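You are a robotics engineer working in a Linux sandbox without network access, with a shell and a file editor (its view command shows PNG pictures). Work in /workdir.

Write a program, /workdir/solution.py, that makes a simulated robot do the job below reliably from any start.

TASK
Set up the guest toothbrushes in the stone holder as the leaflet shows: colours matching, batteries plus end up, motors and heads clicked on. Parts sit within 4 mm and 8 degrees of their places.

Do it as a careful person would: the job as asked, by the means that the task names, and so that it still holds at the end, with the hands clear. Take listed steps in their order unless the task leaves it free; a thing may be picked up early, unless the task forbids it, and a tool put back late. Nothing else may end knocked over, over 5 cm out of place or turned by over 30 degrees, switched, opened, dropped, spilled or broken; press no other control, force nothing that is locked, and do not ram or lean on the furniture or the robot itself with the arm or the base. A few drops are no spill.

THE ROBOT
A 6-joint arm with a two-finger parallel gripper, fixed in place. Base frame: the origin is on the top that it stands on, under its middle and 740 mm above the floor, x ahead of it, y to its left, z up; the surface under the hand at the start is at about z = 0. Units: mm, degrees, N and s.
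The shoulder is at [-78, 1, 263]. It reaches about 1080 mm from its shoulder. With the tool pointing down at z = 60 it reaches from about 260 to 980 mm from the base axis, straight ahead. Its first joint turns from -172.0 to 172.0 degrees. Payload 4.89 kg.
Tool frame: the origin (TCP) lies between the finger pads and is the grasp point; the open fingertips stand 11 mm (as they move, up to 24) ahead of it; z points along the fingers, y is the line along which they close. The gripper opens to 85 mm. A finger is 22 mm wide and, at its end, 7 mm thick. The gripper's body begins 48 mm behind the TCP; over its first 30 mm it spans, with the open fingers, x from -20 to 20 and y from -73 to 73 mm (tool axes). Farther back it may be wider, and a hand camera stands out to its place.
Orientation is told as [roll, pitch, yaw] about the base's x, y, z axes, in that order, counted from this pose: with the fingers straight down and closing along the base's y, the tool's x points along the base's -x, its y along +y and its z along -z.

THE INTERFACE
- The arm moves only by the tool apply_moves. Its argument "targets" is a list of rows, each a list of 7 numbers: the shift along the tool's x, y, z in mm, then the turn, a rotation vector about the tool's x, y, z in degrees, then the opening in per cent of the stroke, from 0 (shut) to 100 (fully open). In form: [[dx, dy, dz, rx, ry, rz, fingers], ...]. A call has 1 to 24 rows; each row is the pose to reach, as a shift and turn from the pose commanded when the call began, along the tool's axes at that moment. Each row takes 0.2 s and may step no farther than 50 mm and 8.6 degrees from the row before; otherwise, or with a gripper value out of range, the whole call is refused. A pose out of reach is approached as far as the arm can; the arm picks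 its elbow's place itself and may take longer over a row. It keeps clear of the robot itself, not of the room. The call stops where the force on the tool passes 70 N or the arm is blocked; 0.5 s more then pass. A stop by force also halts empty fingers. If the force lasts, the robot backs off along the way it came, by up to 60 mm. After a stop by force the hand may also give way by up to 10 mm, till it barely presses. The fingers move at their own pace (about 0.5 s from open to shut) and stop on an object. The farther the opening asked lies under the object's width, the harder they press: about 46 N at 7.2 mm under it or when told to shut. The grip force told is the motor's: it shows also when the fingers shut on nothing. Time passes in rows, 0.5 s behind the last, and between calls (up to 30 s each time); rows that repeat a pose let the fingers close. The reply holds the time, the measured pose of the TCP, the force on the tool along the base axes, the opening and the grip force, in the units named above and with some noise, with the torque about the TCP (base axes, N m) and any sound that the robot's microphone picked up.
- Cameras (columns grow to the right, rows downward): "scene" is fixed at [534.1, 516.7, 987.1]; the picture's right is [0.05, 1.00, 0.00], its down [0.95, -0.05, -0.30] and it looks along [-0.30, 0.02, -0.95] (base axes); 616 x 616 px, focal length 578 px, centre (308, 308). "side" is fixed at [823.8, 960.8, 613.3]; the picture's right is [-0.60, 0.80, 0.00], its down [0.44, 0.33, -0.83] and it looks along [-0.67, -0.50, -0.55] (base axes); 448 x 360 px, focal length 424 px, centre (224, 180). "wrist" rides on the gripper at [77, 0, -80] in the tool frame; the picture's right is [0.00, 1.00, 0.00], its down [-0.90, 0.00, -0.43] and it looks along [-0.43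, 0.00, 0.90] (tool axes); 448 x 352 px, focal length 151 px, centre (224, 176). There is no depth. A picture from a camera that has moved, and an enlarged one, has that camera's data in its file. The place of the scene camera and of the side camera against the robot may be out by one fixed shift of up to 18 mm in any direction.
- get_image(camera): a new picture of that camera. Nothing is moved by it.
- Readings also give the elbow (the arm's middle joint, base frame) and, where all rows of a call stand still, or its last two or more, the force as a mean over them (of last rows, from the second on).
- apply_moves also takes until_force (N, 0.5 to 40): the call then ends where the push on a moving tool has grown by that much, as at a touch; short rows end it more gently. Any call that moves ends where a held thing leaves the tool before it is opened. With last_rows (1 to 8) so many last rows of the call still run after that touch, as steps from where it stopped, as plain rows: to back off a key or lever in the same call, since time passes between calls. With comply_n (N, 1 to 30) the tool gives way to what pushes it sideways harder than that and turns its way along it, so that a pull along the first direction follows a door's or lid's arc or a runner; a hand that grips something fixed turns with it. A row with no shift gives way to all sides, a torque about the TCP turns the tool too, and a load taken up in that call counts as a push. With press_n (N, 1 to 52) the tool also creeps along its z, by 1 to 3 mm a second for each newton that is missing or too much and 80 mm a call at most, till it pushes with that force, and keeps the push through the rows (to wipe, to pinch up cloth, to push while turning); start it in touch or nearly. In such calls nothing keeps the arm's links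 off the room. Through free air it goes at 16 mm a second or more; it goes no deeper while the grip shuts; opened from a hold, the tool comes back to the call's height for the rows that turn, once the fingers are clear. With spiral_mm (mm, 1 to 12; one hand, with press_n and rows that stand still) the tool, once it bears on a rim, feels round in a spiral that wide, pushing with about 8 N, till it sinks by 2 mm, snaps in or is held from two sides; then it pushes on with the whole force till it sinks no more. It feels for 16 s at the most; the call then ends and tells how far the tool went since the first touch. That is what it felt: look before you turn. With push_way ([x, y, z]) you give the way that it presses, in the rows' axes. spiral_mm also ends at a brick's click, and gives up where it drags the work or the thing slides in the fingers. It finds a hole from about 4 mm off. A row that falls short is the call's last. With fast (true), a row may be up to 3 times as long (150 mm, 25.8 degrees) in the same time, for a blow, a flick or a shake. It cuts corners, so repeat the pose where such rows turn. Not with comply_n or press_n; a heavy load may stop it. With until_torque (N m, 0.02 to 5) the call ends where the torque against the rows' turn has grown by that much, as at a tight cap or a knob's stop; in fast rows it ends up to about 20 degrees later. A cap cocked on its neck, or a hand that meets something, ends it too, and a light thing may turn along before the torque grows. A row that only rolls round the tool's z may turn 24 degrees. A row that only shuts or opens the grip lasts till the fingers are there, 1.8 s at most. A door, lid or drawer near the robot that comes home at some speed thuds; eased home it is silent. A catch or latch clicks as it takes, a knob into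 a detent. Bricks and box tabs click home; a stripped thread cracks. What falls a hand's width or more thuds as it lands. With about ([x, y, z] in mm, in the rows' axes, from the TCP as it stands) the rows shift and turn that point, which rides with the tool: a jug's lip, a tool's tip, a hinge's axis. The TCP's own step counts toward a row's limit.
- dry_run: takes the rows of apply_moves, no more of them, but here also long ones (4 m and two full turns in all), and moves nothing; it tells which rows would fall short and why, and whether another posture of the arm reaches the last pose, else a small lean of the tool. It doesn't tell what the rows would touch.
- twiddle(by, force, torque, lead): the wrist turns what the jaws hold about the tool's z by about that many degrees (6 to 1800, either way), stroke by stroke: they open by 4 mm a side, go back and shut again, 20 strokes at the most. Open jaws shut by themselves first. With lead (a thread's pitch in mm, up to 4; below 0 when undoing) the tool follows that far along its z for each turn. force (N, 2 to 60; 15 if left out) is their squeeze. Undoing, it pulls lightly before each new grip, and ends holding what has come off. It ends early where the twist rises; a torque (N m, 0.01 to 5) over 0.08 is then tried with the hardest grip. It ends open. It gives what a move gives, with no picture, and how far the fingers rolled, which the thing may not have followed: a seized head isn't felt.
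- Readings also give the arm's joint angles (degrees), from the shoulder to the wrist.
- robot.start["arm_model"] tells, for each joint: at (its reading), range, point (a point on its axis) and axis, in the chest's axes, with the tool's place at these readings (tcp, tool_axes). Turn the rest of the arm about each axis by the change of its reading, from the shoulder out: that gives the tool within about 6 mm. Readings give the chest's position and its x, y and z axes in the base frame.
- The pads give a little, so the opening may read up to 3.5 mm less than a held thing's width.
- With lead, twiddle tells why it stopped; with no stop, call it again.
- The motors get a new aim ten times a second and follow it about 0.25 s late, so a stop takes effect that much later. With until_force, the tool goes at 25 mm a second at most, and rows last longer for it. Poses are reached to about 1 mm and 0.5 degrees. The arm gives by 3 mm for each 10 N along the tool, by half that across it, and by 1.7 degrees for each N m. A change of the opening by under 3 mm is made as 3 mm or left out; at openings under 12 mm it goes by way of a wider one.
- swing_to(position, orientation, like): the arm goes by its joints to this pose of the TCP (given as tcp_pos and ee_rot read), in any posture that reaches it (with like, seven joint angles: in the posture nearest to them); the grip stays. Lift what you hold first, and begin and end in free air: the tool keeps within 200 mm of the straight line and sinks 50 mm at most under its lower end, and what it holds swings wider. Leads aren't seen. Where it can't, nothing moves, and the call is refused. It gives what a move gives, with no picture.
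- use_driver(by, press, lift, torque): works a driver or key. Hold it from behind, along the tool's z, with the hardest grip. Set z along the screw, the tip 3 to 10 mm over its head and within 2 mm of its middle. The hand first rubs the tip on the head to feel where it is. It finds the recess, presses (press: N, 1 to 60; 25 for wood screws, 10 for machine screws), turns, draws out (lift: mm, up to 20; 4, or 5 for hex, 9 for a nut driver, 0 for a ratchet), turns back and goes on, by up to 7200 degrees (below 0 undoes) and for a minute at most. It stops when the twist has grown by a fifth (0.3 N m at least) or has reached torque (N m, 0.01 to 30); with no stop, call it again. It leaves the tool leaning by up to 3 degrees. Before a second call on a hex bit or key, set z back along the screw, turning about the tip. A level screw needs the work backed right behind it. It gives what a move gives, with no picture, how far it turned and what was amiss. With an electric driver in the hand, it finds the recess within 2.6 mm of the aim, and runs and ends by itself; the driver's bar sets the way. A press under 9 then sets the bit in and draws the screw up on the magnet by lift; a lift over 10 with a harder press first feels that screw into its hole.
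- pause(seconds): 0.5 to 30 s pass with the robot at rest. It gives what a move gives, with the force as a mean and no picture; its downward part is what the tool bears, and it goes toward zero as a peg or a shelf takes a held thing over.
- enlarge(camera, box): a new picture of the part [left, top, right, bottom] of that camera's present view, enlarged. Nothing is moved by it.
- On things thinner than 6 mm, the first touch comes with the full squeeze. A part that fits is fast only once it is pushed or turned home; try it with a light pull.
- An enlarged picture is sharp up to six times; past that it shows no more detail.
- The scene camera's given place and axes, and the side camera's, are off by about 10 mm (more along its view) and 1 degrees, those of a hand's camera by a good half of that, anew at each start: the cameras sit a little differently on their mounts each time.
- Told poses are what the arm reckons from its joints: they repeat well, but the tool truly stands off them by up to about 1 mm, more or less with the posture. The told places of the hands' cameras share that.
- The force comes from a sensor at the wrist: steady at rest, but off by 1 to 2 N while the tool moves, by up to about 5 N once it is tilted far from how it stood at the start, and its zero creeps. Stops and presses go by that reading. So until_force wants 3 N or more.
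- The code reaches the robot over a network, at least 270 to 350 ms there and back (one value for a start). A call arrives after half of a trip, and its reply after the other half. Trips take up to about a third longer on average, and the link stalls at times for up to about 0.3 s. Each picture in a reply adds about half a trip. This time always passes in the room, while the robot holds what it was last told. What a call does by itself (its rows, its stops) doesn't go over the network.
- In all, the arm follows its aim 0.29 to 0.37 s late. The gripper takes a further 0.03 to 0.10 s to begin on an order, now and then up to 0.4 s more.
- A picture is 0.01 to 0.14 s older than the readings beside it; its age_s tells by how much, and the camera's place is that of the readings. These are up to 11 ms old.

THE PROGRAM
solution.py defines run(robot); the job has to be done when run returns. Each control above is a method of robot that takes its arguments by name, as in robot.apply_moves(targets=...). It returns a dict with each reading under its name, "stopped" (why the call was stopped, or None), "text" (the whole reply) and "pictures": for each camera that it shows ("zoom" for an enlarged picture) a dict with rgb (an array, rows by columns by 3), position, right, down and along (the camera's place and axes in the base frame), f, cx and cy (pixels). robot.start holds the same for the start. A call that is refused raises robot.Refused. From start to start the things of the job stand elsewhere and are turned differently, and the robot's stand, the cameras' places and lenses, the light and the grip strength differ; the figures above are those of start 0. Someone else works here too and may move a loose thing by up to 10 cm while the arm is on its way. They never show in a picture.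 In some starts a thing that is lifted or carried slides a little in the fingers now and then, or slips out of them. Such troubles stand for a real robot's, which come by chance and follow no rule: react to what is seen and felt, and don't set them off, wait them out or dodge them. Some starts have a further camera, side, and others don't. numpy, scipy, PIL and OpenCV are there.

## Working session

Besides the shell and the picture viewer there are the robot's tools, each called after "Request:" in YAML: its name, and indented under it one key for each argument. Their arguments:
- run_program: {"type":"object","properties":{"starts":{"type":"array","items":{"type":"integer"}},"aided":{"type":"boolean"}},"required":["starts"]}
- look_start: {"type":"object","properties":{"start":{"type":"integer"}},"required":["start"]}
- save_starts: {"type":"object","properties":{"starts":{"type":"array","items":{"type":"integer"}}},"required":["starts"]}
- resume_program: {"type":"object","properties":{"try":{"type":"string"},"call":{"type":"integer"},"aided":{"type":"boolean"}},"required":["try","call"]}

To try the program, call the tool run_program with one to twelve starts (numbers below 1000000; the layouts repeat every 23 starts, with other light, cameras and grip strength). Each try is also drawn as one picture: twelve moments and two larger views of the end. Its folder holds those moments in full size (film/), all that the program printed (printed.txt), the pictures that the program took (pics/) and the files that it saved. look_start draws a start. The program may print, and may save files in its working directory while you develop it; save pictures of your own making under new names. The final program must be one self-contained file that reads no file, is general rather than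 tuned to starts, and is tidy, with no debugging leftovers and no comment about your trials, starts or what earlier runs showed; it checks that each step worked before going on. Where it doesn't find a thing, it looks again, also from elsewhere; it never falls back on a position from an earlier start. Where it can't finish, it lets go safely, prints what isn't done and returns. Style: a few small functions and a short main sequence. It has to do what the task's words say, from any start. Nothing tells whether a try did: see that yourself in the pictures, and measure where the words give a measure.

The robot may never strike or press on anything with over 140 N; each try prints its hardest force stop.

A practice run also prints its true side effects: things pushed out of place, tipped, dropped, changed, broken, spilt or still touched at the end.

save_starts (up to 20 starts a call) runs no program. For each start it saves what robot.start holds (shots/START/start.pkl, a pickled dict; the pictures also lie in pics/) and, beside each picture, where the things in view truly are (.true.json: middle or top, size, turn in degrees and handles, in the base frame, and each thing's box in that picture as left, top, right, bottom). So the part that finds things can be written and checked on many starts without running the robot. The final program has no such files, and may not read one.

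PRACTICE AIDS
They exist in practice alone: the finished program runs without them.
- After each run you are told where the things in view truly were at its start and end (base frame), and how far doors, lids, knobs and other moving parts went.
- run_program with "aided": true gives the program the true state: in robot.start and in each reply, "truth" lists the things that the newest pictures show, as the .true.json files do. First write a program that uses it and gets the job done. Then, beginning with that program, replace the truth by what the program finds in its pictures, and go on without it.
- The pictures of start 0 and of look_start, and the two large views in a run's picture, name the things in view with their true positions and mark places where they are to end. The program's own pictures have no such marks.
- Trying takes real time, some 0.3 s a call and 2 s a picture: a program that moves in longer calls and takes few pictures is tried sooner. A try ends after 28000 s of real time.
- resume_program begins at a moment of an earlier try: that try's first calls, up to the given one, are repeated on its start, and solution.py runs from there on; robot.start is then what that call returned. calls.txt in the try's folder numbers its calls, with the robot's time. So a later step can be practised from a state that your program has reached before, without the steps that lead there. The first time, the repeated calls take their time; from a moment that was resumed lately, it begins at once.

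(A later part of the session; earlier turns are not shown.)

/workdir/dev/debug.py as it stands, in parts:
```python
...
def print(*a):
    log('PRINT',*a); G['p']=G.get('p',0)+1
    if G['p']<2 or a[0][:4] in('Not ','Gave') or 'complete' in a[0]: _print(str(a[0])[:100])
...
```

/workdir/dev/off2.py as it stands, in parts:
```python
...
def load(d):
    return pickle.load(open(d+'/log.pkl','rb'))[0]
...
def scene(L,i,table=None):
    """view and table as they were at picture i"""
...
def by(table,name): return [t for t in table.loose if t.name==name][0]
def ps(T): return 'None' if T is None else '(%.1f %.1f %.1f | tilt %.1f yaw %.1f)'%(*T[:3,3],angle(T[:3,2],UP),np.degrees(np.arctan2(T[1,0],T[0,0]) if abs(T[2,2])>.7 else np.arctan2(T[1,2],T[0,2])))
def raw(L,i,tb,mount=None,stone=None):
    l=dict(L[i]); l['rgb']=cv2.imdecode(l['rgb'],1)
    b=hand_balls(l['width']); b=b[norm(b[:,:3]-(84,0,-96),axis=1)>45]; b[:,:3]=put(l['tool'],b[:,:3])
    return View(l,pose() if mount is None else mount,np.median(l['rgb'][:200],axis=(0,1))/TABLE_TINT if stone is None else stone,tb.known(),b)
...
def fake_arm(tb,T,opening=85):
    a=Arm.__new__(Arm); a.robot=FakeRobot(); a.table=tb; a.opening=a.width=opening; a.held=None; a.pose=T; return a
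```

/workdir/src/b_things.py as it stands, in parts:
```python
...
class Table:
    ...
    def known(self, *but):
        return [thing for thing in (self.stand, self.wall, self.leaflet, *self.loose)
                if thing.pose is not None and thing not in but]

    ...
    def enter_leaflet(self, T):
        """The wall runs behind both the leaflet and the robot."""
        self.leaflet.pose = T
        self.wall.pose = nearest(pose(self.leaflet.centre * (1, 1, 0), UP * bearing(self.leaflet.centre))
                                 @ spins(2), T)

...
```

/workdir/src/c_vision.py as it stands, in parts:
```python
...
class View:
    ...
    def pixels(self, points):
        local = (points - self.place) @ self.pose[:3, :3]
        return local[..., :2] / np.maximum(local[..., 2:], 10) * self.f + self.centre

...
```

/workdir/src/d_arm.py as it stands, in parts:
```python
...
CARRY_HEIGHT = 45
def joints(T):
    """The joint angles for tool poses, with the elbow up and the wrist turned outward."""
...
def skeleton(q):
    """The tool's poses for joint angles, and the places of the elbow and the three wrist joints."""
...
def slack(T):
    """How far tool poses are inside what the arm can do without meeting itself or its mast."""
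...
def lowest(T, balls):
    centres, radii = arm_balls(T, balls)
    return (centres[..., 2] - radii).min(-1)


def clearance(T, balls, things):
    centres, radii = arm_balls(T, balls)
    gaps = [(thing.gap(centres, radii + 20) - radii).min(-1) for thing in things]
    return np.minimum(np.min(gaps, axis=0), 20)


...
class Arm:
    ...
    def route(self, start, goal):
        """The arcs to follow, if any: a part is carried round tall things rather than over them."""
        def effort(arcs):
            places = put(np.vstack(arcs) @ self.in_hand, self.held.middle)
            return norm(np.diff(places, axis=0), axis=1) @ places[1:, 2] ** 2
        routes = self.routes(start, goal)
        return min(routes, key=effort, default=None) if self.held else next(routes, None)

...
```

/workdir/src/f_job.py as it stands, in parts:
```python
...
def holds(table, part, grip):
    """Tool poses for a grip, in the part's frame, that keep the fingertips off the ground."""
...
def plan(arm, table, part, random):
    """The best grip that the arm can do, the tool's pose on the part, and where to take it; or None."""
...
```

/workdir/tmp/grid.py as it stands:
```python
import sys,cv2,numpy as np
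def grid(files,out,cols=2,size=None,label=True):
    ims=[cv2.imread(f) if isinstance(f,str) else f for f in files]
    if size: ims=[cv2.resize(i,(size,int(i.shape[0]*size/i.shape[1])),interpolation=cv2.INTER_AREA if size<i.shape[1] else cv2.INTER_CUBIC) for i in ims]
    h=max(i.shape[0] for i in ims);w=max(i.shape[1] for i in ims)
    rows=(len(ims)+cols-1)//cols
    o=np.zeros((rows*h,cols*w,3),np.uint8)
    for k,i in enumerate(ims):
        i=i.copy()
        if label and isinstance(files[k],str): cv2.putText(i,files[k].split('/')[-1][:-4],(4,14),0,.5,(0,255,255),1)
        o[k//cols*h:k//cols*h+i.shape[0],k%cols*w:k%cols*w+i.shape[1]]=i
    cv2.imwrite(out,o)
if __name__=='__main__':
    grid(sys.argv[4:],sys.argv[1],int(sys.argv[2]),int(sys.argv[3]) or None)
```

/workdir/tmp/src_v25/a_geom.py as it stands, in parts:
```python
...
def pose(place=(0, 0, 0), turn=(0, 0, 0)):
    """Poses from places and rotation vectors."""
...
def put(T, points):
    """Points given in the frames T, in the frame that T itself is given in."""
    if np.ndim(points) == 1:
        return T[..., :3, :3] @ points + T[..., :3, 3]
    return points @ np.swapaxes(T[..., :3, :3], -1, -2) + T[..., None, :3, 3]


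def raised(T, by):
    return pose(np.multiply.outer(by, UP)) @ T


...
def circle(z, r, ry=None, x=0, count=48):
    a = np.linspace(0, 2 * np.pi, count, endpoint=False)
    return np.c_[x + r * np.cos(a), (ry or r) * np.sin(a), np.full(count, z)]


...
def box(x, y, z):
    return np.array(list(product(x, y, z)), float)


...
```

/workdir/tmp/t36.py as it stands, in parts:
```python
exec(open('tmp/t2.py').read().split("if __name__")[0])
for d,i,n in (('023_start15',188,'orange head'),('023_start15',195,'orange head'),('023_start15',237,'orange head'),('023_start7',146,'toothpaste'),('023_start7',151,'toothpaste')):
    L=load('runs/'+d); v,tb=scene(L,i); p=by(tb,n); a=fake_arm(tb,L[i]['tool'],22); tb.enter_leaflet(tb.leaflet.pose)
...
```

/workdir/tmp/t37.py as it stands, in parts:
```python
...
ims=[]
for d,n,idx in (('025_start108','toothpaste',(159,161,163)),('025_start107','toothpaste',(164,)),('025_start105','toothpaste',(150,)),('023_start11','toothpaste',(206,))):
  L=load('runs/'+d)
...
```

```bash
cd /workdir && cat > tmp/t3.py <<'E'
exec(open('dev/off2.py').read())
L=load('runs/027_start13')
v,tb=scene(L,185); tb.enter_leaflet(tb.leaflet.pose)
for t in tb.known(): print(t.name,ps(t.pose))
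p=by(tb,'teal head')
a=fake_arm(tb,L[185]['tool'])
ch=plan(a,tb,p,np.random.default_rng(0)); print(ch[0].height,ps(ch[2]))
a.pose=p.pose@ch[1]; a.held=p; a.in_hand=inv(ch[1]); a.width=10.9
goal=raised(ch[2],p.entry+25)@ch[1]
print('q',joints(a.pose),joints(goal),slack(goal))
line,balls=skeleton(np.linspace(joints(a.pose),joints(goal),40))[0],a.balls()
lifts=np.maximum(CARRY_HEIGHT-lowest(line,balls),0)+np.arange(0,330,15)[:,None]
for t in tb.known(p):
    c=clearance(raised(line,lifts),balls,[t]); 
    if c.min()<=12: print(t.name,c[0][-12:],c[:,-1])
print(slack(raised(goal,np.arange(0,330,15))))
print(a.route(a.pose,goal) is None)
E
python3 tmp/t3.py; cat src/e_eye.py
```

```text
robot's foot (0.0 0.0 0.0 | tilt 0.0 yaw 0.0)
space behind the leaflet (576.2 120.1 0.0 | tilt 0.0 yaw 11.8)
leaflet (572.2 43.6 0.0 | tilt 0.0 yaw -3.0)
holder (496.2 -182.6 0.0 | tilt 0.0 yaw -5.7)
peg block (742.5 -122.7 0.0 | tilt 0.0 yaw 167.0)
teal handle (406.4 -174.5 8.0 | tilt 0.3 yaw -3.4)
orange handle (463.7 -179.4 8.0 | tilt 0.0 yaw -5.7)
battery for the teal handle (406.8 -173.5 37.8 | tilt 1.1 yaw -3.8)
battery for the orange handle (463.6 -181.8 38.2 | tilt 2.0 yaw 9.8)
teal motor (406.8 -174.6 66.4 | tilt 0.3 yaw -5.3)
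orange motor (463.7 -180.0 66.3 | tilt 0.3 yaw -5.0)
teal head (700.2 -239.5 0.0 | tilt 0.0 yaw -30.6)
orange head (809.3 -138.3 20.1 | tilt 0.0 yaw -13.2)
toothpaste (513.9 -74.7 0.0 | tilt 0.0 yaw 29.1)
cup (776.6 -380.5 0.0 | tilt 0.0 yaw 1.2)
63 (407.2 -174.2 140.0 | tilt 0.0 yaw -5.7)
q [-31.81  41.28  91.03 132.31  90.   -91.18] [ -46.83  -11.33  128.7   117.37   90.   -131.16] 3.6734334523727714
space behind the leaflet [20.   20.   20.   20.   20.   20.   20.   20.   16.22 13.86 11.39  8.8 ] [ 8.8   9.48 10.59 11.55 11.12 10.4   9.81  9.33  8.97  8.7   8.54  8.47  8.49  8.6   8.79  9.07  9.43  9.87 10.39 11.   11.68 11.07]
[ 3.67  2.55  1.56  0.69 -0.06 -0.7  -1.23 -1.66 -1.99 -2.22 -2.37 -2.43 -2.42 -2.32 -2.14 -1.89 -1.57 -1.18 -0.71 -0.17  0.44  1.12]
True
# ------------------------------------------------------------------------------------- looking

FLAT = (10, 10, 0, 0, 0, 10)        # the play of a thing that rests on a level top
LEVEL = (10, 10, 10, 0, 0, 10)
FREE = (5, 5, 5, 8, 8, 8)
FINE_FIT, GOOD_FIT, FAIR_FIT, POOR_FIT = .7, .58, .42, .28  # shares of edges that agree
SURVEY_HEIGHT = 390
TABLE_TINT = (.72, .59, .51)        # against the holder's stone


class Eye:
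    """Finds and measures things with the hand's camera."""

    def __init__(self, robot, arm, table):
        self.robot, self.arm, self.table = robot, arm, table
        self.mount, self.stone, self.random = pose(), None, np.random.default_rng(0)
        scene = self.view_of(robot.start['pictures']['scene'])
        self.middle = scene.on_level(scene.centre, 0)
        self.whole = self.view_of(robot.start['pictures']['wrist'])
        self.lens = inv(arm.pose) @ self.whole.told

    def view_of(self, picture):
        balls, stone = self.arm.balls(), self.stone
        balls = balls[norm(balls[:, :3] - (84, 0, -96), axis=1) > 45]
        balls[:, :3] = put(self.arm.pose, balls[:, :3])
        if stone is None:
            stone = np.median(picture['rgb'][:200], axis=(0, 1)) / TABLE_TINT
        return View(picture, self.mount, stone, self.table.known(), balls)

    def picture(self):
        return self.view_of(self.robot.get_image(camera='wrist')['pictures']['wrist'])

    def enlarge(self, centre, share):
        half = self.whole.size / 2 * np.clip(share, 1 / 6, 1)
        centre = np.clip(centre, half, self.whole.size - half)
        frame = np.int32(np.round([*(centre - half), *(centre + half)])).tolist()
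        return self.view_of(self.robot.enlarge(camera='wrist', box=frame)['pictures']['zoom'])

    def zoom(self, points):
        """An enlarged picture that takes in the points."""
        self.whole.pose = self.arm.pose @ self.lens @ self.mount
        pixels = np.clip(self.whole.pixels(points), 0, self.whole.size)
        return self.enlarge((pixels.min(0) + pixels.max(0)) / 2,
                            max(np.ptp(pixels, axis=0) / self.whole.size))

    def vantages(self, centre):
        """Takes the camera to places high around a point, one after the other."""
        above = pose((*centre[:2], SURVEY_HEIGHT), UP * (bearing(centre - SHOULDER) + 5))
        poses = above @ spins(4) @ pose((-90, 0, 0)) @ DOWN
        poses = poses[np.argsort(joints(poses)[:, 5] * -np.sign(joints(self.arm.pose)[5]))]
        room = clearance(poses, self.arm.balls(), self.table.known(self.arm.held))
        return filter(self.arm.visit, poses[(slack(poses) > 0) & (room > 15)])

    def face(self, point, thing, earlier=(), distance=200, steep=35, side=None):
        """Takes the camera to where it sees a point well: from the side given, else from another
        one than earlier views."""
        count, draw, balls = 1500, self.random.uniform, self.arm.balls()
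        turns = pose(turn=self.random.normal(0, (15, 15, 0), (count, 3))) @ spins(count) @ DOWN
        rays = unit(draw((-.5, -.5, 1), (.5, -.05, 1), (count, 3))) * draw(1, 2, (count, 1))
        poses = pose(point) @ turns @ pose(-put(self.lens, rays * distance))
        sights = put(poses, self.lens[:3, 3]) - point
        cost = (abs(joints(poses) - joints(self.arm.pose)).max(1) / 8 + norm(rays, axis=1) * 25
                + abs(angle(sights, UP) - steep) / 2 + np.maximum(10 - slack(poses), 0)
                + 40 * covered(point, point + sights, self.table.known(thing, self.arm.held))
                + sum(np.maximum(65 - angle(sights, view.place - point), 0) for view in earlier)
                + (0 if side is None else angle(sights, side)))
        usable = (slack(poses) > 2) & (lowest(poses, balls) > OVERHEAD)
        poses = poses[usable][np.argsort(cost[usable])]
        poses = poses[clearance(poses, balls, self.table.known(self.arm.held)) > 15]
        if not any(map(self.arm.visit, poses[:12])):
            raise Trouble(f'there is no place from which to see the {thing.name}')

    def jolt(self, views, part, T, quality):
        """Betters a fit by trying poses at random around it, as for a part that leans on something."""
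        best = T, quality
        for shift, turn in self.random.normal(0, [[6], [15]], (60, 2, 3)):
            if best[1] < FINE_FIT:
                centre = put(best[0], part.middle)
                trial = fit(views, part, pose(centre + shift, turn) @ pose(-centre) @ best[0], FREE, reach=8)
                if trial[1] > best[1] and self.table.has_room(part, trial[0]):
                    best = trial
        return best if best[1] > max(GOOD_FIT, quality + .03) else (T, quality)

    def recognise(self, view, thing, unusual=False, play=(10, 10, 1, 2, 2, 10)):
        """Searches a view for a thing, and makes sure of it in an enlarged picture."""
        attitudes, tried = thing.attitudes(self.table.rests(thing, unusual)), []
        enough = GOOD_FIT if unusual or not thing.grips else (GOOD_FIT + FINE_FIT) / 2
        for score, guess in search(view, thing, attitudes):
            centre = put(guess, thing.middle)
            if (score < .25 or len(tried) == 2 or any(norm(centre - c) < thing.size.max() for c in tried)
                    or not self.table.allows(thing, guess) or not view.shows(centre[None], thing)[0]):
                continue
            tried.append(centre)
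            close = self.zoom(centre + FACETS * (thing.size.max() / 2 + (30 if unusual else 20)))
            T, quality = best_of([fit([close], thing, T, play, reach=thing.size.max() / 14)
                                  for _, T in search(close, thing, attitudes)[:8]
                                  if self.table.allows(thing, T)])
            if unusual and thing.grips and quality > POOR_FIT:
                T, quality = self.jolt([close], thing, T, quality)
            if quality > enough and close.share_shown(thing, T) > .5:
                return self.table.enter(thing, T)

    def sweep(self, place):
        """Views of the table from many sides: by turns round a place, if one is given, and all over."""
        views, outward = [], unit((self.middle - SHOULDER) * (1, 1, 0))
        for shift in (0, 170, -100):
            for radius in () if place is None else (170, 170, 110):
                self.face(place * (1, 1, 0) + 40 * UP, self.table.holder, views[-2:], 2 * radius, 25)
                views.append(self.zoom(place * (1, 1, 0) + circle(20, radius)))
                yield views[-1]
            for _ in self.vantages(self.middle + shift * outward):
                for share in product((.5, .2, .8), (.42, .2)):
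                    yield self.enlarge(self.whole.size * share, .41)

    def find(self, things):
        """Looks till all of the things are known."""
        for number, view in enumerate(self.sweep(things[0].last_place)):
            for thing in things:
                if thing.pose is None:
                    self.recognise(view, thing, thing.last_place is not None or number >= 24)
            if all(thing.pose is not None for thing in things):
                return
        raise Failure('not found: ' + ', '.join(thing.name for thing in things if thing.pose is None))

    def calibrate(self, views):
        """Corrects the camera's mounting, so that the views agree on the holder, and its colours."""
        holder, terms = self.table.holder, [np.eye(6)[2:5] / 50]
        for view in views:
            view.pose = view.told @ self.mount
            T, quality = fit([view], holder, match(view, holder, holder.pose, 40)[1], LEVEL, reach=12)
            terms.append(quality ** 4 * np.c_[np.eye(3, 2), -view.pose[:3, :3], T[:3, 3]])
        terms = np.vstack(terms)
        x = np.linalg.lstsq(terms[:, :5], terms[:, 5], rcond=None)[0]
        holder.pose[:2, 3] = x[:2]
        for view in views:
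            view.pose = view.pose @ pose(x[2:])
        for reach in (8, 2):
            holder.pose, quality = fit(views, holder, holder.pose, FLAT, reach=reach,
                                       mount_play=(5, 5, 5, .6, .6, .6))
        if quality > GOOD_FIT:
            self.mount = inv(views[0].told) @ views[0].pose
            stone = put(holder.pose, box(range(-100, 50, 10), (-30, 30), (38,)))[None]
            self.stone = np.median([sample(view.rgb, view.pixels(stone)) for view in views], (0, 1, 2))
        return quality > GOOD_FIT

    def find_leaflet(self, views):
        leaflet, best = self.table.leaflet, 15
        for view in views:
            view.pose = view.told @ self.mount
        guesses = [fit([view], leaflet, T, FLAT, reach=12)
                   for view in views for T in leaflet_guesses(view, leaflet)]
        for guess in (T for T, quality in guesses if quality > .3):
            T, quality = fit(views, leaflet, guess, FLAT, reach=12)
            evidence = quality ** 2 * sum(len(outline(view, leaflet, T)[0]) for view in views)
            if quality > .35 and evidence > best:
                self.table.enter_leaflet(T)
                best = evidence

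    def get_bearings(self):
        """Finds the holder and the leaflet from above, and calibrates the camera on the holder."""
        holder = self.table.holder
        for shift in [(0, 0, 0), *circle(0, 70, count=4)]:
            holder.pose, wide, close = None, [], []
            for _ in self.vantages(self.middle + shift):
                wide.append(self.picture())
                if holder.pose is None:
                    self.recognise(wide[-1], holder, play=LEVEL)
                if holder.pose is not None:
                    close.append(self.zoom(holder.bounds(holder.pose, 30)))
            if not close or not self.calibrate(close):
                continue
            self.find_leaflet(wide)
            if self.table.leaflet.pose is None:
                continue
            closer = []
            for x in (-60, 0, -60, 0):
                self.face(put(holder.pose, (x, 0, 40)), holder, closer, 170, 30)
                closer.append(self.zoom(put(holder.pose, box((-125, 125 + 2 * x), (-45, 45), (38,)))))
            if self.calibrate(close + closer):
                return
        raise Failure('the holder or the leaflet was not found')

    def measure(self, views, thing, T, play):
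        """The best fit near a pose: also shifted aside or along the first view, or part way in its seat."""
        guesses, strayed = [T, match(views[-1], thing, T, 15)[1]], thing.last_place is not None
        if not thing.grips:
            return best_of([fit(views, thing, guess, FLAT, reach=5) for guess in guesses])
        if len(views) > 1:
            sight = unit(put(T, thing.middle) - views[0].place)
            guesses += list(pose(np.outer((-20, -10, 10, 20), sight)) @ T)
        if self.table.over_seat(thing, put(T, thing.middle)):
            guesses += list(raised(nearest(self.table.seats(thing), T), np.linspace(0, thing.entry, 4)))
            guesses += list(guesses[-1] @ pose(turn=circle(0, 25, count=12))) * strayed
        best = best_of([fit(views, thing, guess, play, reach=5) for guess in guesses])
        return self.jolt(views, thing, *best) if strayed else best

    def inspect(self, thing):
        """Measures a thing from two sides; tells whether it is where it was thought to be."""
        views, T = [], thing.pose
        for play, enough in ((5, 5, 1, 2, 2, 8), POOR_FIT), (FREE, (FAIR_FIT + GOOD_FIT) / 2):
            top = put(T, thing.middle * (1, 1, 1.7 if T[2, 2] > .9 and thing.button is None else 1))
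            self.face(top, thing, views, max(190, thing.size.max()))
            views.append(self.zoom(thing.bounds(T, 10 if thing.last_place is None else 20)))
            T, quality = self.measure(views, thing, T, play)
            if quality < enough or not colours_agree(views, thing, T):
                return False
        self.table.enter(thing, fit(views, thing, T, FREE if thing.grips else FLAT, reach=2)[0])
        return thing.button is None or T[2, 2] < .9 or self.find_button(thing, views)

    def find_button(self, motor, views):
        """Looks at a standing motor from further sides, till its button is seen squarely."""
        for remaining in range(4, -1, -1):
            T = turn_to_button(views, motor, motor.pose)
            if T is not None:
                best = min(views, key=lambda view: angle(T[:3, :3] @ FRONT, view.place - motor.centre))
                motor.pose[:3, :3] = fit([best], motor, T, (.5, .5, 1.5, 0, 0, 25), T)[0][:3, :3]
            sides = circle(0, 1) if T is None else motor.pose[None, :3, :3] @ FRONT
            askew = np.min([angle(sides, view.place - motor.centre) for view in views], axis=0)
            if T is not None and askew[0] < 65 - 3 * remaining or not remaining:
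                return T is not None
            self.face(motor.centre, motor, distance=190, steep=50, side=sides[askew.argmax()])
            views.append(self.zoom(motor.bounds(motor.pose, 10)))

    def locate(self, thing):
        """Makes sure of where a thing is, searching for it if need be."""
        if thing.pose is None and self.table.over_seat(thing, thing.last_place):
            thing.pose = self.table.seats(thing)[0]
        if thing.pose is not None:
            if self.inspect(thing) or self.inspect(thing):
                return
            thing.lose()
        for _ in range(3):
            self.find([thing])
            if self.inspect(thing):
                return
            thing.pose = None
        raise Trouble(f'the {thing.name} is not clearly seen')

    def review(self, place, *but):
        """Checks the things around a place; finds those that have gone, and tells if any had."""
        near = [thing for thing in self.table.loose if thing not in but and not thing.done
                and (thing.pose is None or norm((thing.centre - place)[:2]) < 180 + thing.size[0] / 2)]
        shown = [thing.bounds(thing.pose, 10) for thing in near if thing.pose is not None]
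        view = self.zoom(np.vstack(shown)) if shown else None
        gone = [thing for thing in near if thing.pose is None
                or view.share_shown(thing, thing.pose) > .7
                and fit([view], thing, thing.pose, (1, 1, 0, 0, 0, 1), reach=2)[1] < POOR_FIT]
        for thing in gone:
            self.locate(thing)
        return bool(gone)

    def track(self, thing):
        """Measures a thing once more from where the hand is; False if it is seen to have gone."""
        view = self.zoom(thing.bounds(thing.pose, 6))
        T, quality = fit([view], thing, thing.pose, (3, 3, 0, 0, 0, 2), reach=3)
        if quality > FAIR_FIT:
            thing.pose = T
        return quality > FAIR_FIT or view.share_shown(thing, thing.pose) < .2

    def measure_held(self):
        """Measures how the part sits in the fingers; tells how far its foot has shifted."""
        arm, part = self.arm, self.arm.held
        view = self.zoom(part.bounds(part.pose, 8))
        view.balls = view.balls[:len(hand_balls(arm.width)) - 3]
        lean = np.degrees(np.arctan2(arm.in_hand[0, 2], arm.in_hand[2, 2]))
        pads = arm.pose @ pose((0, 0, tips(arm.width) - 11), (0, lean, 0))
        drops, play = (0, 6, 12, 20), (.5, .3, 3, .3, 1, 5)
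        if arm.grip.taper:  # the jaws tell how far it has slid
            drops, play = [(arm.gripped - arm.width) / arm.grip.taper], (.5, .3, .1, .3, 1, 1)
        arm.gripped, squashed, fits = arm.width, np.diag((1, arm.grip.squash, 1, 1)), []
        for drop, tilt in product(drops, (0, -6, 6, -14, 14)):
            slid = pads @ pose(-drop * UP, (0, tilt, 0)) @ inv(pads) @ part.pose
            T, quality = fit([view], part, slid @ squashed, play, pads)
            fits.append((T @ inv(squashed), quality - abs(tilt) / 100 - drop / 200))
        T, quality = best_of(fits)
        if quality < POOR_FIT:
            return 0
        shift, part.pose, arm.in_hand = norm((T - part.pose)[:3, 3]), T, inv(arm.pose) @ T
        return shift
```

```bash
cd /workdir; cat src/c_vision.py
```

```text
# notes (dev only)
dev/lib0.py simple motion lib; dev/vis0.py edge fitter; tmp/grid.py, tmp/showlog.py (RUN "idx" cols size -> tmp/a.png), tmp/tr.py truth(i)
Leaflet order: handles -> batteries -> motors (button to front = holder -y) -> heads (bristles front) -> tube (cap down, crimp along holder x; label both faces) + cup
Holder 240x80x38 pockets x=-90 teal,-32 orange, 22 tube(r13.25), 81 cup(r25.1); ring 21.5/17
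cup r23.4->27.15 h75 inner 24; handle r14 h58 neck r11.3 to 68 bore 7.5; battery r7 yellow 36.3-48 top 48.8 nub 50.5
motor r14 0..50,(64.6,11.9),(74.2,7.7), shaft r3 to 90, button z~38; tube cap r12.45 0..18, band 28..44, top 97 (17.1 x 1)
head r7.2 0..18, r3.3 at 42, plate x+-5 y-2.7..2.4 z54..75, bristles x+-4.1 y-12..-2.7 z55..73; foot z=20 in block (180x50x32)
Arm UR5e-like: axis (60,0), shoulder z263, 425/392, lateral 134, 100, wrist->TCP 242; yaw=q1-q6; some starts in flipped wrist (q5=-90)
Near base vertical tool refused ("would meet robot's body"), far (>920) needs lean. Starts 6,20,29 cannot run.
Motion: steps <1mm ignored; long moves err ~0.5-1mm (commanded==measured afterwards), 2mm moves err 0.15, pure z moves lateral err 0.15. tip ahead of TCP = 11+sqrt(57.5^2-(w/2-5.7)^2)-44
Seats: handle foot z=8, battery foot z=38 (drops in, loose). until_force stop text: 'the force on the tool changed by as much as was asked' (then relaxes)
# -------------------------------------------------------------------------------------- vision

# For each hue: warmth, greenness and log brightness against the holder's stone, in hundredths,
# then their spreads. Further rows are for the same hue in sheen or shadow.
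PALETTE = {
    'table': [(12.5, -2.4, -65, 1.7, .8, 20), (7.5, -2.3, -38, 2, .7, 16)],
    'wood': [(14.2, .8, -28, 1.8, 1, 22)],
    'white': [(0, -.2, 0, 1.5, .9, 25), (2, 0, -35, 2.8, 1.5, 35)],
    'teal': [(-20, 20, -50, 4, 4, 30), (-9, 10, -20, 4, 4, 35)],
    'orange': [(36, -5.5, -45, 4.5, 2.5, 30), (23, -4, -5, 3.5, 1.5, 18)],
    'yellow': [(31, 18, -55, 4.5, 4.5, 25)],
    'green': [(1, 22, -85, 3, 6, 30)],
    'navy': [(2.5, -4, -127, 3.9, 1.5, 20)],
}
SHADES = {'board': 'wood', **dict.fromkeys(('stone', 'steel', 'paper', 'rim', 'hole'), 'white')}


def hue_of(colour):
    return list(PALETTE).index(SHADES.get(colour, colour))


def features(rgb, stone):
    r, g, b = np.moveaxis(rgb / np.float32(stone) + .03, -1, 0)
    total = r + g + b
    return np.dstack([(r - b) / total, (2 * g - r - b) / total, np.log(total / 3)])


def classify(rgb, stone):
    """For each hue of the palette, how likely each pixel has it."""
    seen = features(rgb, stone)
    odds = [sum((1 + np.sum(((seen - row[:3]) / row[3:]) ** 2, -1) / 8) ** -5 / row[3:].prod()
                for row in np.float32(rows) / 100) for rows in PALETTE.values()]
    return odds / np.sum(odds, axis=0)


def sample(image, pixels):
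    return cv2.remap(image, np.float32(pixels), None, cv2.INTER_LINEAR, None, cv2.BORDER_REPLICATE)


def covered(points, cameras, things):
    """Which points the things hide from the cameras."""
    marks = points[..., None, :] + unit(cameras - points)[..., None, :] * np.geomspace(
        [2], [250], 50)
    return np.any([(thing.gap(marks, 1) < -.3).any(-1) for thing in things], axis=0)


class View:
    """A picture, its camera, and the things and the balls of the hand that may be in the way."""

    def __init__(self, picture, mount, stone, things, balls):
        self.rgb, self.f, self.things, self.balls = picture['rgb'], picture['f'], things, balls
        self.size = np.array(self.rgb.shape[1::-1])
        self.centre = np.array([picture['cx'], picture['cy']]) - .5
        axes = np.array([picture['right'], picture['down'], picture['along']]).T
        self.told = pose(picture['position'], turn_of(axes))
        self.pose = self.told @ mount
        smooth = cv2.GaussianBlur(np.float32(self.rgb), (0, 0), .9)
        self.lab = cv2.cvtColor(smooth / 255, cv2.COLOR_RGB2Lab)
        self.hues = classify(smooth, stone)

    @property
    def place(self):
        return self.pose[:3, 3]

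    def pixels(self, points):
        local = (points - self.place) @ self.pose[:3, :3]
        return local[..., :2] / np.maximum(local[..., 2:], 10) * self.f + self.centre

    def rays(self, pixels):
        return np.insert((pixels - self.centre) / self.f, 2, 1, axis=-1) @ self.pose[:3, :3].T

    def on_level(self, pixels, z):
        rays = self.rays(pixels)
        return self.place + rays * (z - self.place[2]) / np.minimum(rays[..., 2:], -.01)

    def scale(self, point):
        """Pixels per mm at a point."""
        return self.f / max((point - self.place) @ self.pose[:3, 2], 10)

    def holds(self, pixels):
        return np.all((pixels > 4) & (pixels < self.size - 5), axis=-1)

    def shows(self, points, thing):
        """Which points of a thing are in sight."""
        others = [other for other in self.things if other is not thing and other.pose is not None]
        sights, balls = points - self.place, self.balls[:, :3] - self.place
        along = np.clip(unit(sights) @ balls.T, 0, norm(sights, axis=1, keepdims=True))
        misses = norm(unit(sights)[:, None] * along[..., None] - balls, axis=2) > self.balls[:, 3]
        return self.holds(self.pixels(points)) & misses.all(1) & ~covered(points, self.place, others)

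    def share_shown(self, thing, T):
        return self.shows(put(T, thing.corners), thing).mean()


def silhouettes(view, thing, T):
    """Colour and outer corners (in the base frame) of each piece, from the back to the front."""
    camera, layers = put(inv(T), view.place), []
    for index, (colour, corners, *facing) in enumerate(thing.pieces):
        sight = camera - corners.mean(0)
        if not facing:
            depth = norm(sight)
        ahead = index * np.sign(sight @ facing[0]) if facing else 0
        corners = put(T, corners)
        hull = cv2.convexHull(np.float32(view.pixels(corners)), returnPoints=False)[:, 0]
        layers.append(((-depth, ahead), colour, corners[hull]))
    return [layer[1:] for layer in sorted(layers, key=lambda layer: layer[0])]


def paint(shapes, size):
    """A picture that holds the number of the topmost shape, counted from 1."""
    image = np.zeros(size[::-1], np.uint8)
    for number, shape in enumerate(shapes, 1):
        cv2.fillConvexPoly(image, np.int32(np.round(shape * 16)), number, shift=4)
    return image


def outline(view, thing, T):
    """Points on the visible edges, their outward normals in the picture, and the hues inside."""
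    colours, hulls = zip(*silhouettes(view, thing, T))
    top = paint([view.pixels(hull) for hull in hulls], view.size)
    names, edges = np.array(('',) + colours), []
    for number, hull in enumerate(hulls, 1):
        loop = np.vstack([hull, hull[:1]])
        sides = np.diff(view.pixels(loop), axis=0)
        run = np.r_[0, np.cumsum(norm(sides, axis=1))]
        stops = np.arange(2, run[-1], max(4, run[-1] / 200))
        points = np.stack([np.interp(stops, run, column) for column in loop.T], -1)
        normals = unit(sides[np.searchsorted(run, stops) - 1, ::-1] * (1, -1))
        inner, outer = (top[tuple(np.int32(np.clip(
            view.pixels(points) + side * normals + .5, 0, view.size - 1)).T[::-1])]
            for side in (-1.5, 2))
        keep = (inner == number) & (outer < number) & (names[outer] != names[number])
        edges.append((points[keep], normals[keep], np.full(keep.sum(), hue_of(names[number]))))
    points, normals, hues = (np.concatenate(column) for column in zip(*edges))
    shown = view.shows(points, thing)
    return points[shown], normals[shown], hues[shown]


def edge_offsets(view, pixels, normals, hues, reach):
    """How far along each normal the likeliest edge lies, and how sure that is (0 to 1)."""
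    steps = np.arange(-int(2 * reach) - 5, int(2 * reach) + 6) / 2
    lines, rows = pixels[:, None] + normals[:, None] * steps[:, None], np.arange(len(pixels))
    lab = sample(view.lab, lines)
    hue = np.array([sample(layer, lines) for layer in view.hues])[hues, rows]
    slope = norm(lab[:, 6:-2] - lab[:, 2:-6], axis=2)
    before, here, after = slope[:, :-2], slope[:, 1:-1], slope[:, 2:]
    inside, outside = hue[:, 1:-9], hue[:, 9:-1]
    merit = here / (here + 6) * (.3 + inside * (1 - .4 * outside)) * (here >= before) * (here >= after)
    best = rows, np.argmax(merit * np.exp(-.5 * (steps[5:-5] / reach) ** 2), axis=1)
    between = .25 * (after - before)[best] / np.maximum((2 * here - before - after)[best], 1e-3)
    return steps[5:-5][best[1]] + np.clip(between, -.25, .25), np.minimum(merit[best] * 2, 1)


def misfit(view, thing, T, reach):
    """Edge points, the ways across them, the edges' distances in mm, and their sureness."""
    points, normals, hues = outline(view, thing, T)
    if len(points) == 0:
        return points, points, np.zeros(0), np.zeros(0)
    pixels, reach = view.pixels(points), np.clip(reach * view.scale(put(T, thing.middle)), 2, 40)
    offsets, sure = edge_offsets(view, pixels, normals, hues, reach)
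    found = pixels + normals * offsets[:, None]
    across = unit(np.cross(view.rays(found), view.rays(found + normals[:, ::-1] * (1, -1))))
    return points, across, dot(view.place - points, across), sure


def levers(frame, points, across):
    """How the points go across their edges as the frame shifts and turns."""
    turning = np.radians(np.cross(points - frame[:3, 3], across))
    return np.c_[across @ frame[:3, :3], turning @ frame[:3, :3]]


def fit(views, thing, guess, play, frame=None, reach=4, mount_play=(0,) * 6):
    """Brings the model onto the edges; returns its pose and the share of edges that agree.

    play is how far it may be off in shift and turn, about the frame given (level axes through its
    centre, if none is). With mount_play, the cameras are corrected too."""
    frame = pose(put(guess, thing.middle)) if frame is None else frame
    cameras, play, x, T = [view.pose for view in views], np.r_[play, mount_play], np.zeros(12), guess
    for reach in np.geomspace(reach, 1, 4):
        found = [misfit(view, thing, T, reach) for view in views]
        J = np.vstack([np.c_[levers(frame, *edges[:2]), -levers(view.pose, *edges[:2])]
                       for view, edges in zip(views, found)]) * play
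        off, sure = (np.concatenate([edges[k] for edges in found]) for k in (2, 3))
        if len(off) < 12:
            return guess, 0
        goal = off + J @ x
        for spread in np.geomspace(reach / 2, reach / 6, 5):
            weighted = J.T * sure / (1 + (off / spread) ** 2) * 600 / len(off)
            x = np.linalg.solve(weighted @ J + np.eye(12), weighted @ goal)
            off = goal - J @ x
        shift, turn, camera_shift, camera_turn = (x * play).reshape(4, 3)
        T = frame @ pose(shift, turn) @ inv(frame) @ guess
        for view, camera in zip(views, cameras):
            view.pose = camera @ pose(camera_shift, camera_turn)
    blur = .4 + .8 / views[0].scale(put(T, thing.middle))
    return T, np.mean(sure * np.exp(-(off / blur) ** 2))


def best_of(fits):
    """The first fit, unless another is clearly better."""
    return max(fits, key=lambda f: f[1] + .03 * (f is fits[0]), default=(None, 0))


def colours_agree(views, thing, T):
    """Whether the right hues lie inside a thing's edges; white tells little where it has others."""
    seen, plain = [], hue_of(thing.pieces[0][0]) == hue_of('white')
    for view in views:
        points, normals, hues = outline(view, thing, T)
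        x, y = np.int32(view.pixels(points) - 3 * normals + .5).T
        seen += list(view.hues[hues, y, x][plain | (hues != hue_of('white'))])
    return np.mean(seen or 0) > .15


def match(view, thing, T, slide):
    """Slides the painted model over the picture's hues; returns the best score and that pose."""
    centre = put(T, thing.middle)
    colours, hulls = zip(*silhouettes(view, thing, T))
    shrink = min(1, 40 / thing.size.max() / view.scale(centre))
    margin = int(min(slide * view.scale(centre) * shrink, 60)) + 1
    shapes = [np.clip(view.pixels(hull), -view.size, 2 * view.size) * shrink for hull in hulls]
    corner = np.vstack(shapes).min(0) - 4
    size = np.int32(np.vstack(shapes).max(0) - corner) + 5
    painted = np.array([-1, *map(hue_of, colours)])[paint([s - corner for s in shapes], size)]
    crop, scores, total = np.c_[np.eye(2) * shrink, margin - corner], 0, 0
    for hue in np.unique(painted)[1:]:
        inside = np.float32(painted == hue)
        around = cv2.dilate(inside, np.ones((7, 7))) - inside
        seen = cv2.warpAffine(view.hues[hue], crop, size + 2 * margin)
        pattern, weight = inside / inside.sum() - around / around.sum(), inside.sum() ** .5
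        scores, total = scores + weight * cv2.matchTemplate(seen, pattern, cv2.TM_CCORR), total + weight
    _, score, _, where = cv2.minMaxLoc(scores / total)
    pixel = view.pixels(centre) + (np.array(where) - margin) / shrink
    return score, pose(view.on_level(pixel, centre[2]) - centre) @ T


def search(view, thing, attitudes):
    """Scores and poses, the best first, for the thing in any of the attitudes."""
    pixels = np.argwhere(view.hues[hue_of(thing.pieces[0][0])] > .6)[::3, ::-1]
    places, cell = view.on_level(pixels, 25), max(50, thing.size.max() / 3)
    near = norm(places - SHOULDER, axis=1) < 1200
    _, groups, counts = np.unique(np.round(places[near] / cell) @ (1, 1000, 0),
                                  return_inverse=True, return_counts=True)
    found = []
    for group in np.flatnonzero(counts > 2):
        seed = pixels[near][groups == group].mean(0)
        for attitude in attitudes:
            centre = put(attitude, thing.middle)
            T = pose(view.on_level(seed, centre[2]) - centre) @ attitude
            found.append(match(view, thing, T, cell * .7))
    found = [match(view, thing, T, cell / 4) for _, T in sorted(found, key=lambda f: -f[0])[:30]]
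    return sorted(found, key=lambda f: -f[0])


def turn_to_button(views, part, T):
    """The pose turned about its axis to where the button is seen; None if it isn't."""
    options = T @ spins(72)
    spots = part.button + box((-2.5, 0, 2.5), (0,), (-2, 2, -9, 8))
    scores = np.zeros(len(options))
    for view in views:
        pixels, places = view.pixels(put(options, spots)), put(options, part.button)
        white, body = (sample(view.hues[hue_of(colour)], pixels).reshape(-1, 3, 4)
                       for colour in ('white', part.pieces[0][0]))
        facing = dot(options[:, :3, :3] @ FRONT, unit(view.place - places)) * view.shows(places, part)
        scores += white[..., :2].mean((1, 2)) * body[..., 2:].mean((1, 2)) * facing * (facing > .25)
    return options[scores.argmax()] if scores.max() > .2 else None


def leaflet_guesses(view, leaflet):
    """Poses in which a straight border of a white patch is the leaflet's lower edge."""
    white, half = np.uint8(view.hues[hue_of('white')] > .5), leaflet.size[0] / 2
    for border in cv2.findContours(white, cv2.RETR_LIST, cv2.CHAIN_APPROX_NONE)[0]:
        pixels = cv2.approxPolyDP(border, 3, True)[:, 0]
        for ends in zip(pixels, np.roll(pixels, -1, axis=0)):
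            a, b = view.on_level(np.array(ends), 0)
            if norm(ends[1] - ends[0]) > 25 and norm(b - a) < 3 * half and norm(a - view.place) < 1000:
                turn = UP * bearing(b - a)
                yield pose(a, turn) @ pose((half, 0, 0))
                yield pose(b, turn) @ pose((-half, 0, 0))
```

```bash
cd /workdir && ls runs/027_start13 runs/027_start13/film; ls shots | head -80 | tr '\n' ' '; ls shots/13 shots/13/pics
```

```text
runs/027_start13:
calls.txt
film
film.png
log.pkl
log.txt
pics
printed.txt
solution.py

runs/027_start13/film:
00_0s.png
01_53s.png
02_103s.png
03_170s.png
04_269s.png
05_417s.png
06_635s.png
07_786s.png
08_966s.png
09_1190s.png
10_1467s.png
11_1727s.png
0 1 10 11 12 13 14 15 16 17 18 19 2 21 22 23 24 25 26 27 28 3 30 31 32 33 34 35 36 37 38 39 4 5 7 8 9 shots/13:
pics
start.pkl

shots/13/pics:
000_scene.json
000_scene.png
000_scene.true.json
000_side.json
000_side.png
000_side.true.json
000_wrist.json
000_wrist.png
000_wrist.true.json
```

View /workdir/runs/027_start13/film.png

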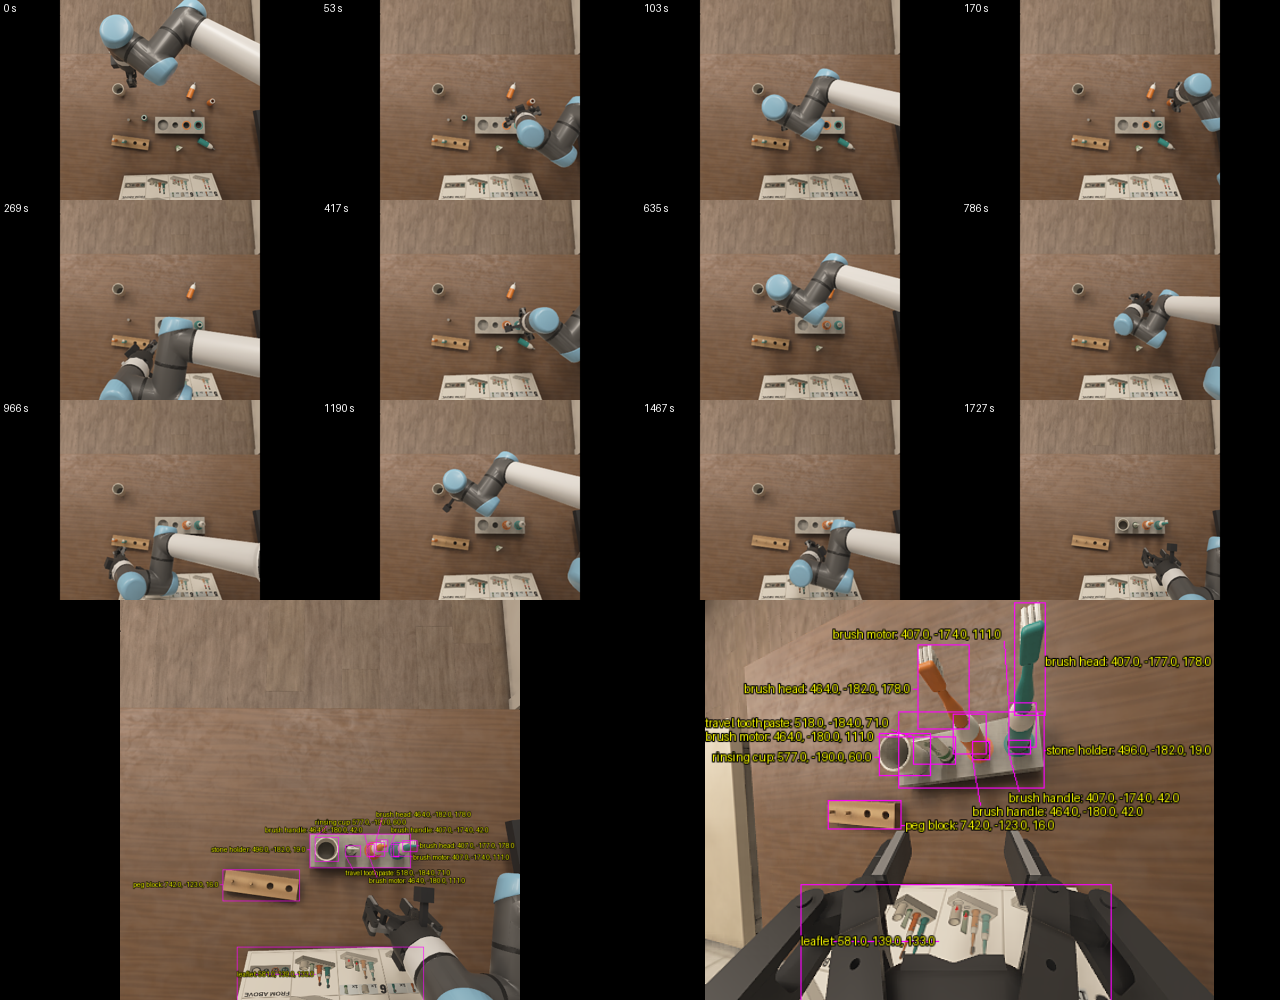

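```bash
cd /workdir && cat > tmp/t4.py <<'E'
exec(open('dev/off2.py').read())
ims=[]
for d in ['027_start13','027_start1','027_start2','027_start3','027_start4','027_start21','026_start0','026_start5','026_start14','026_start15','025_start100','025_start101','025_start102','025_start103','025_start104','025_start108','025_start109','025_start110','025_start111','023_start7']:
    L=load('runs/'+d)
    v,tb=scene(L,len(L)-1); tb.enter_leaflet(tb.leaflet.pose)
    line=put(tb.wall.pose,box(np.arange(-400,401,20),(170,),(0,)))
    best=None
    for i,l in enumerate(L[:20]):
        if l['f']<220:
            vv=raw(L,i,tb,L[-1]['mount']); n=vv.holds(vv.pixels(line)).sum()-.01*vv.pixels(line)[:,1].mean()
            if best is None or n>best[0]: best=n,vv
    vv=best[1]; im=vv.rgb[:,:,::-1].copy()
    for u in vv.pixels(line): cv2.circle(im,(int(u[0]),int(u[1])),2,(255,0,255),-1)
    cv2.putText(im,d,(4,18),0,.6,(0,255,255),2); ims.append(cv2.resize(im,(358,282)))
cv2.imwrite('tmp/a.png',np.vstack([np.hstack(ims[i:i+5]) for i in range(0,20,5)]))
E
python3 tmp/t4.py
```

```text
(no output)
```

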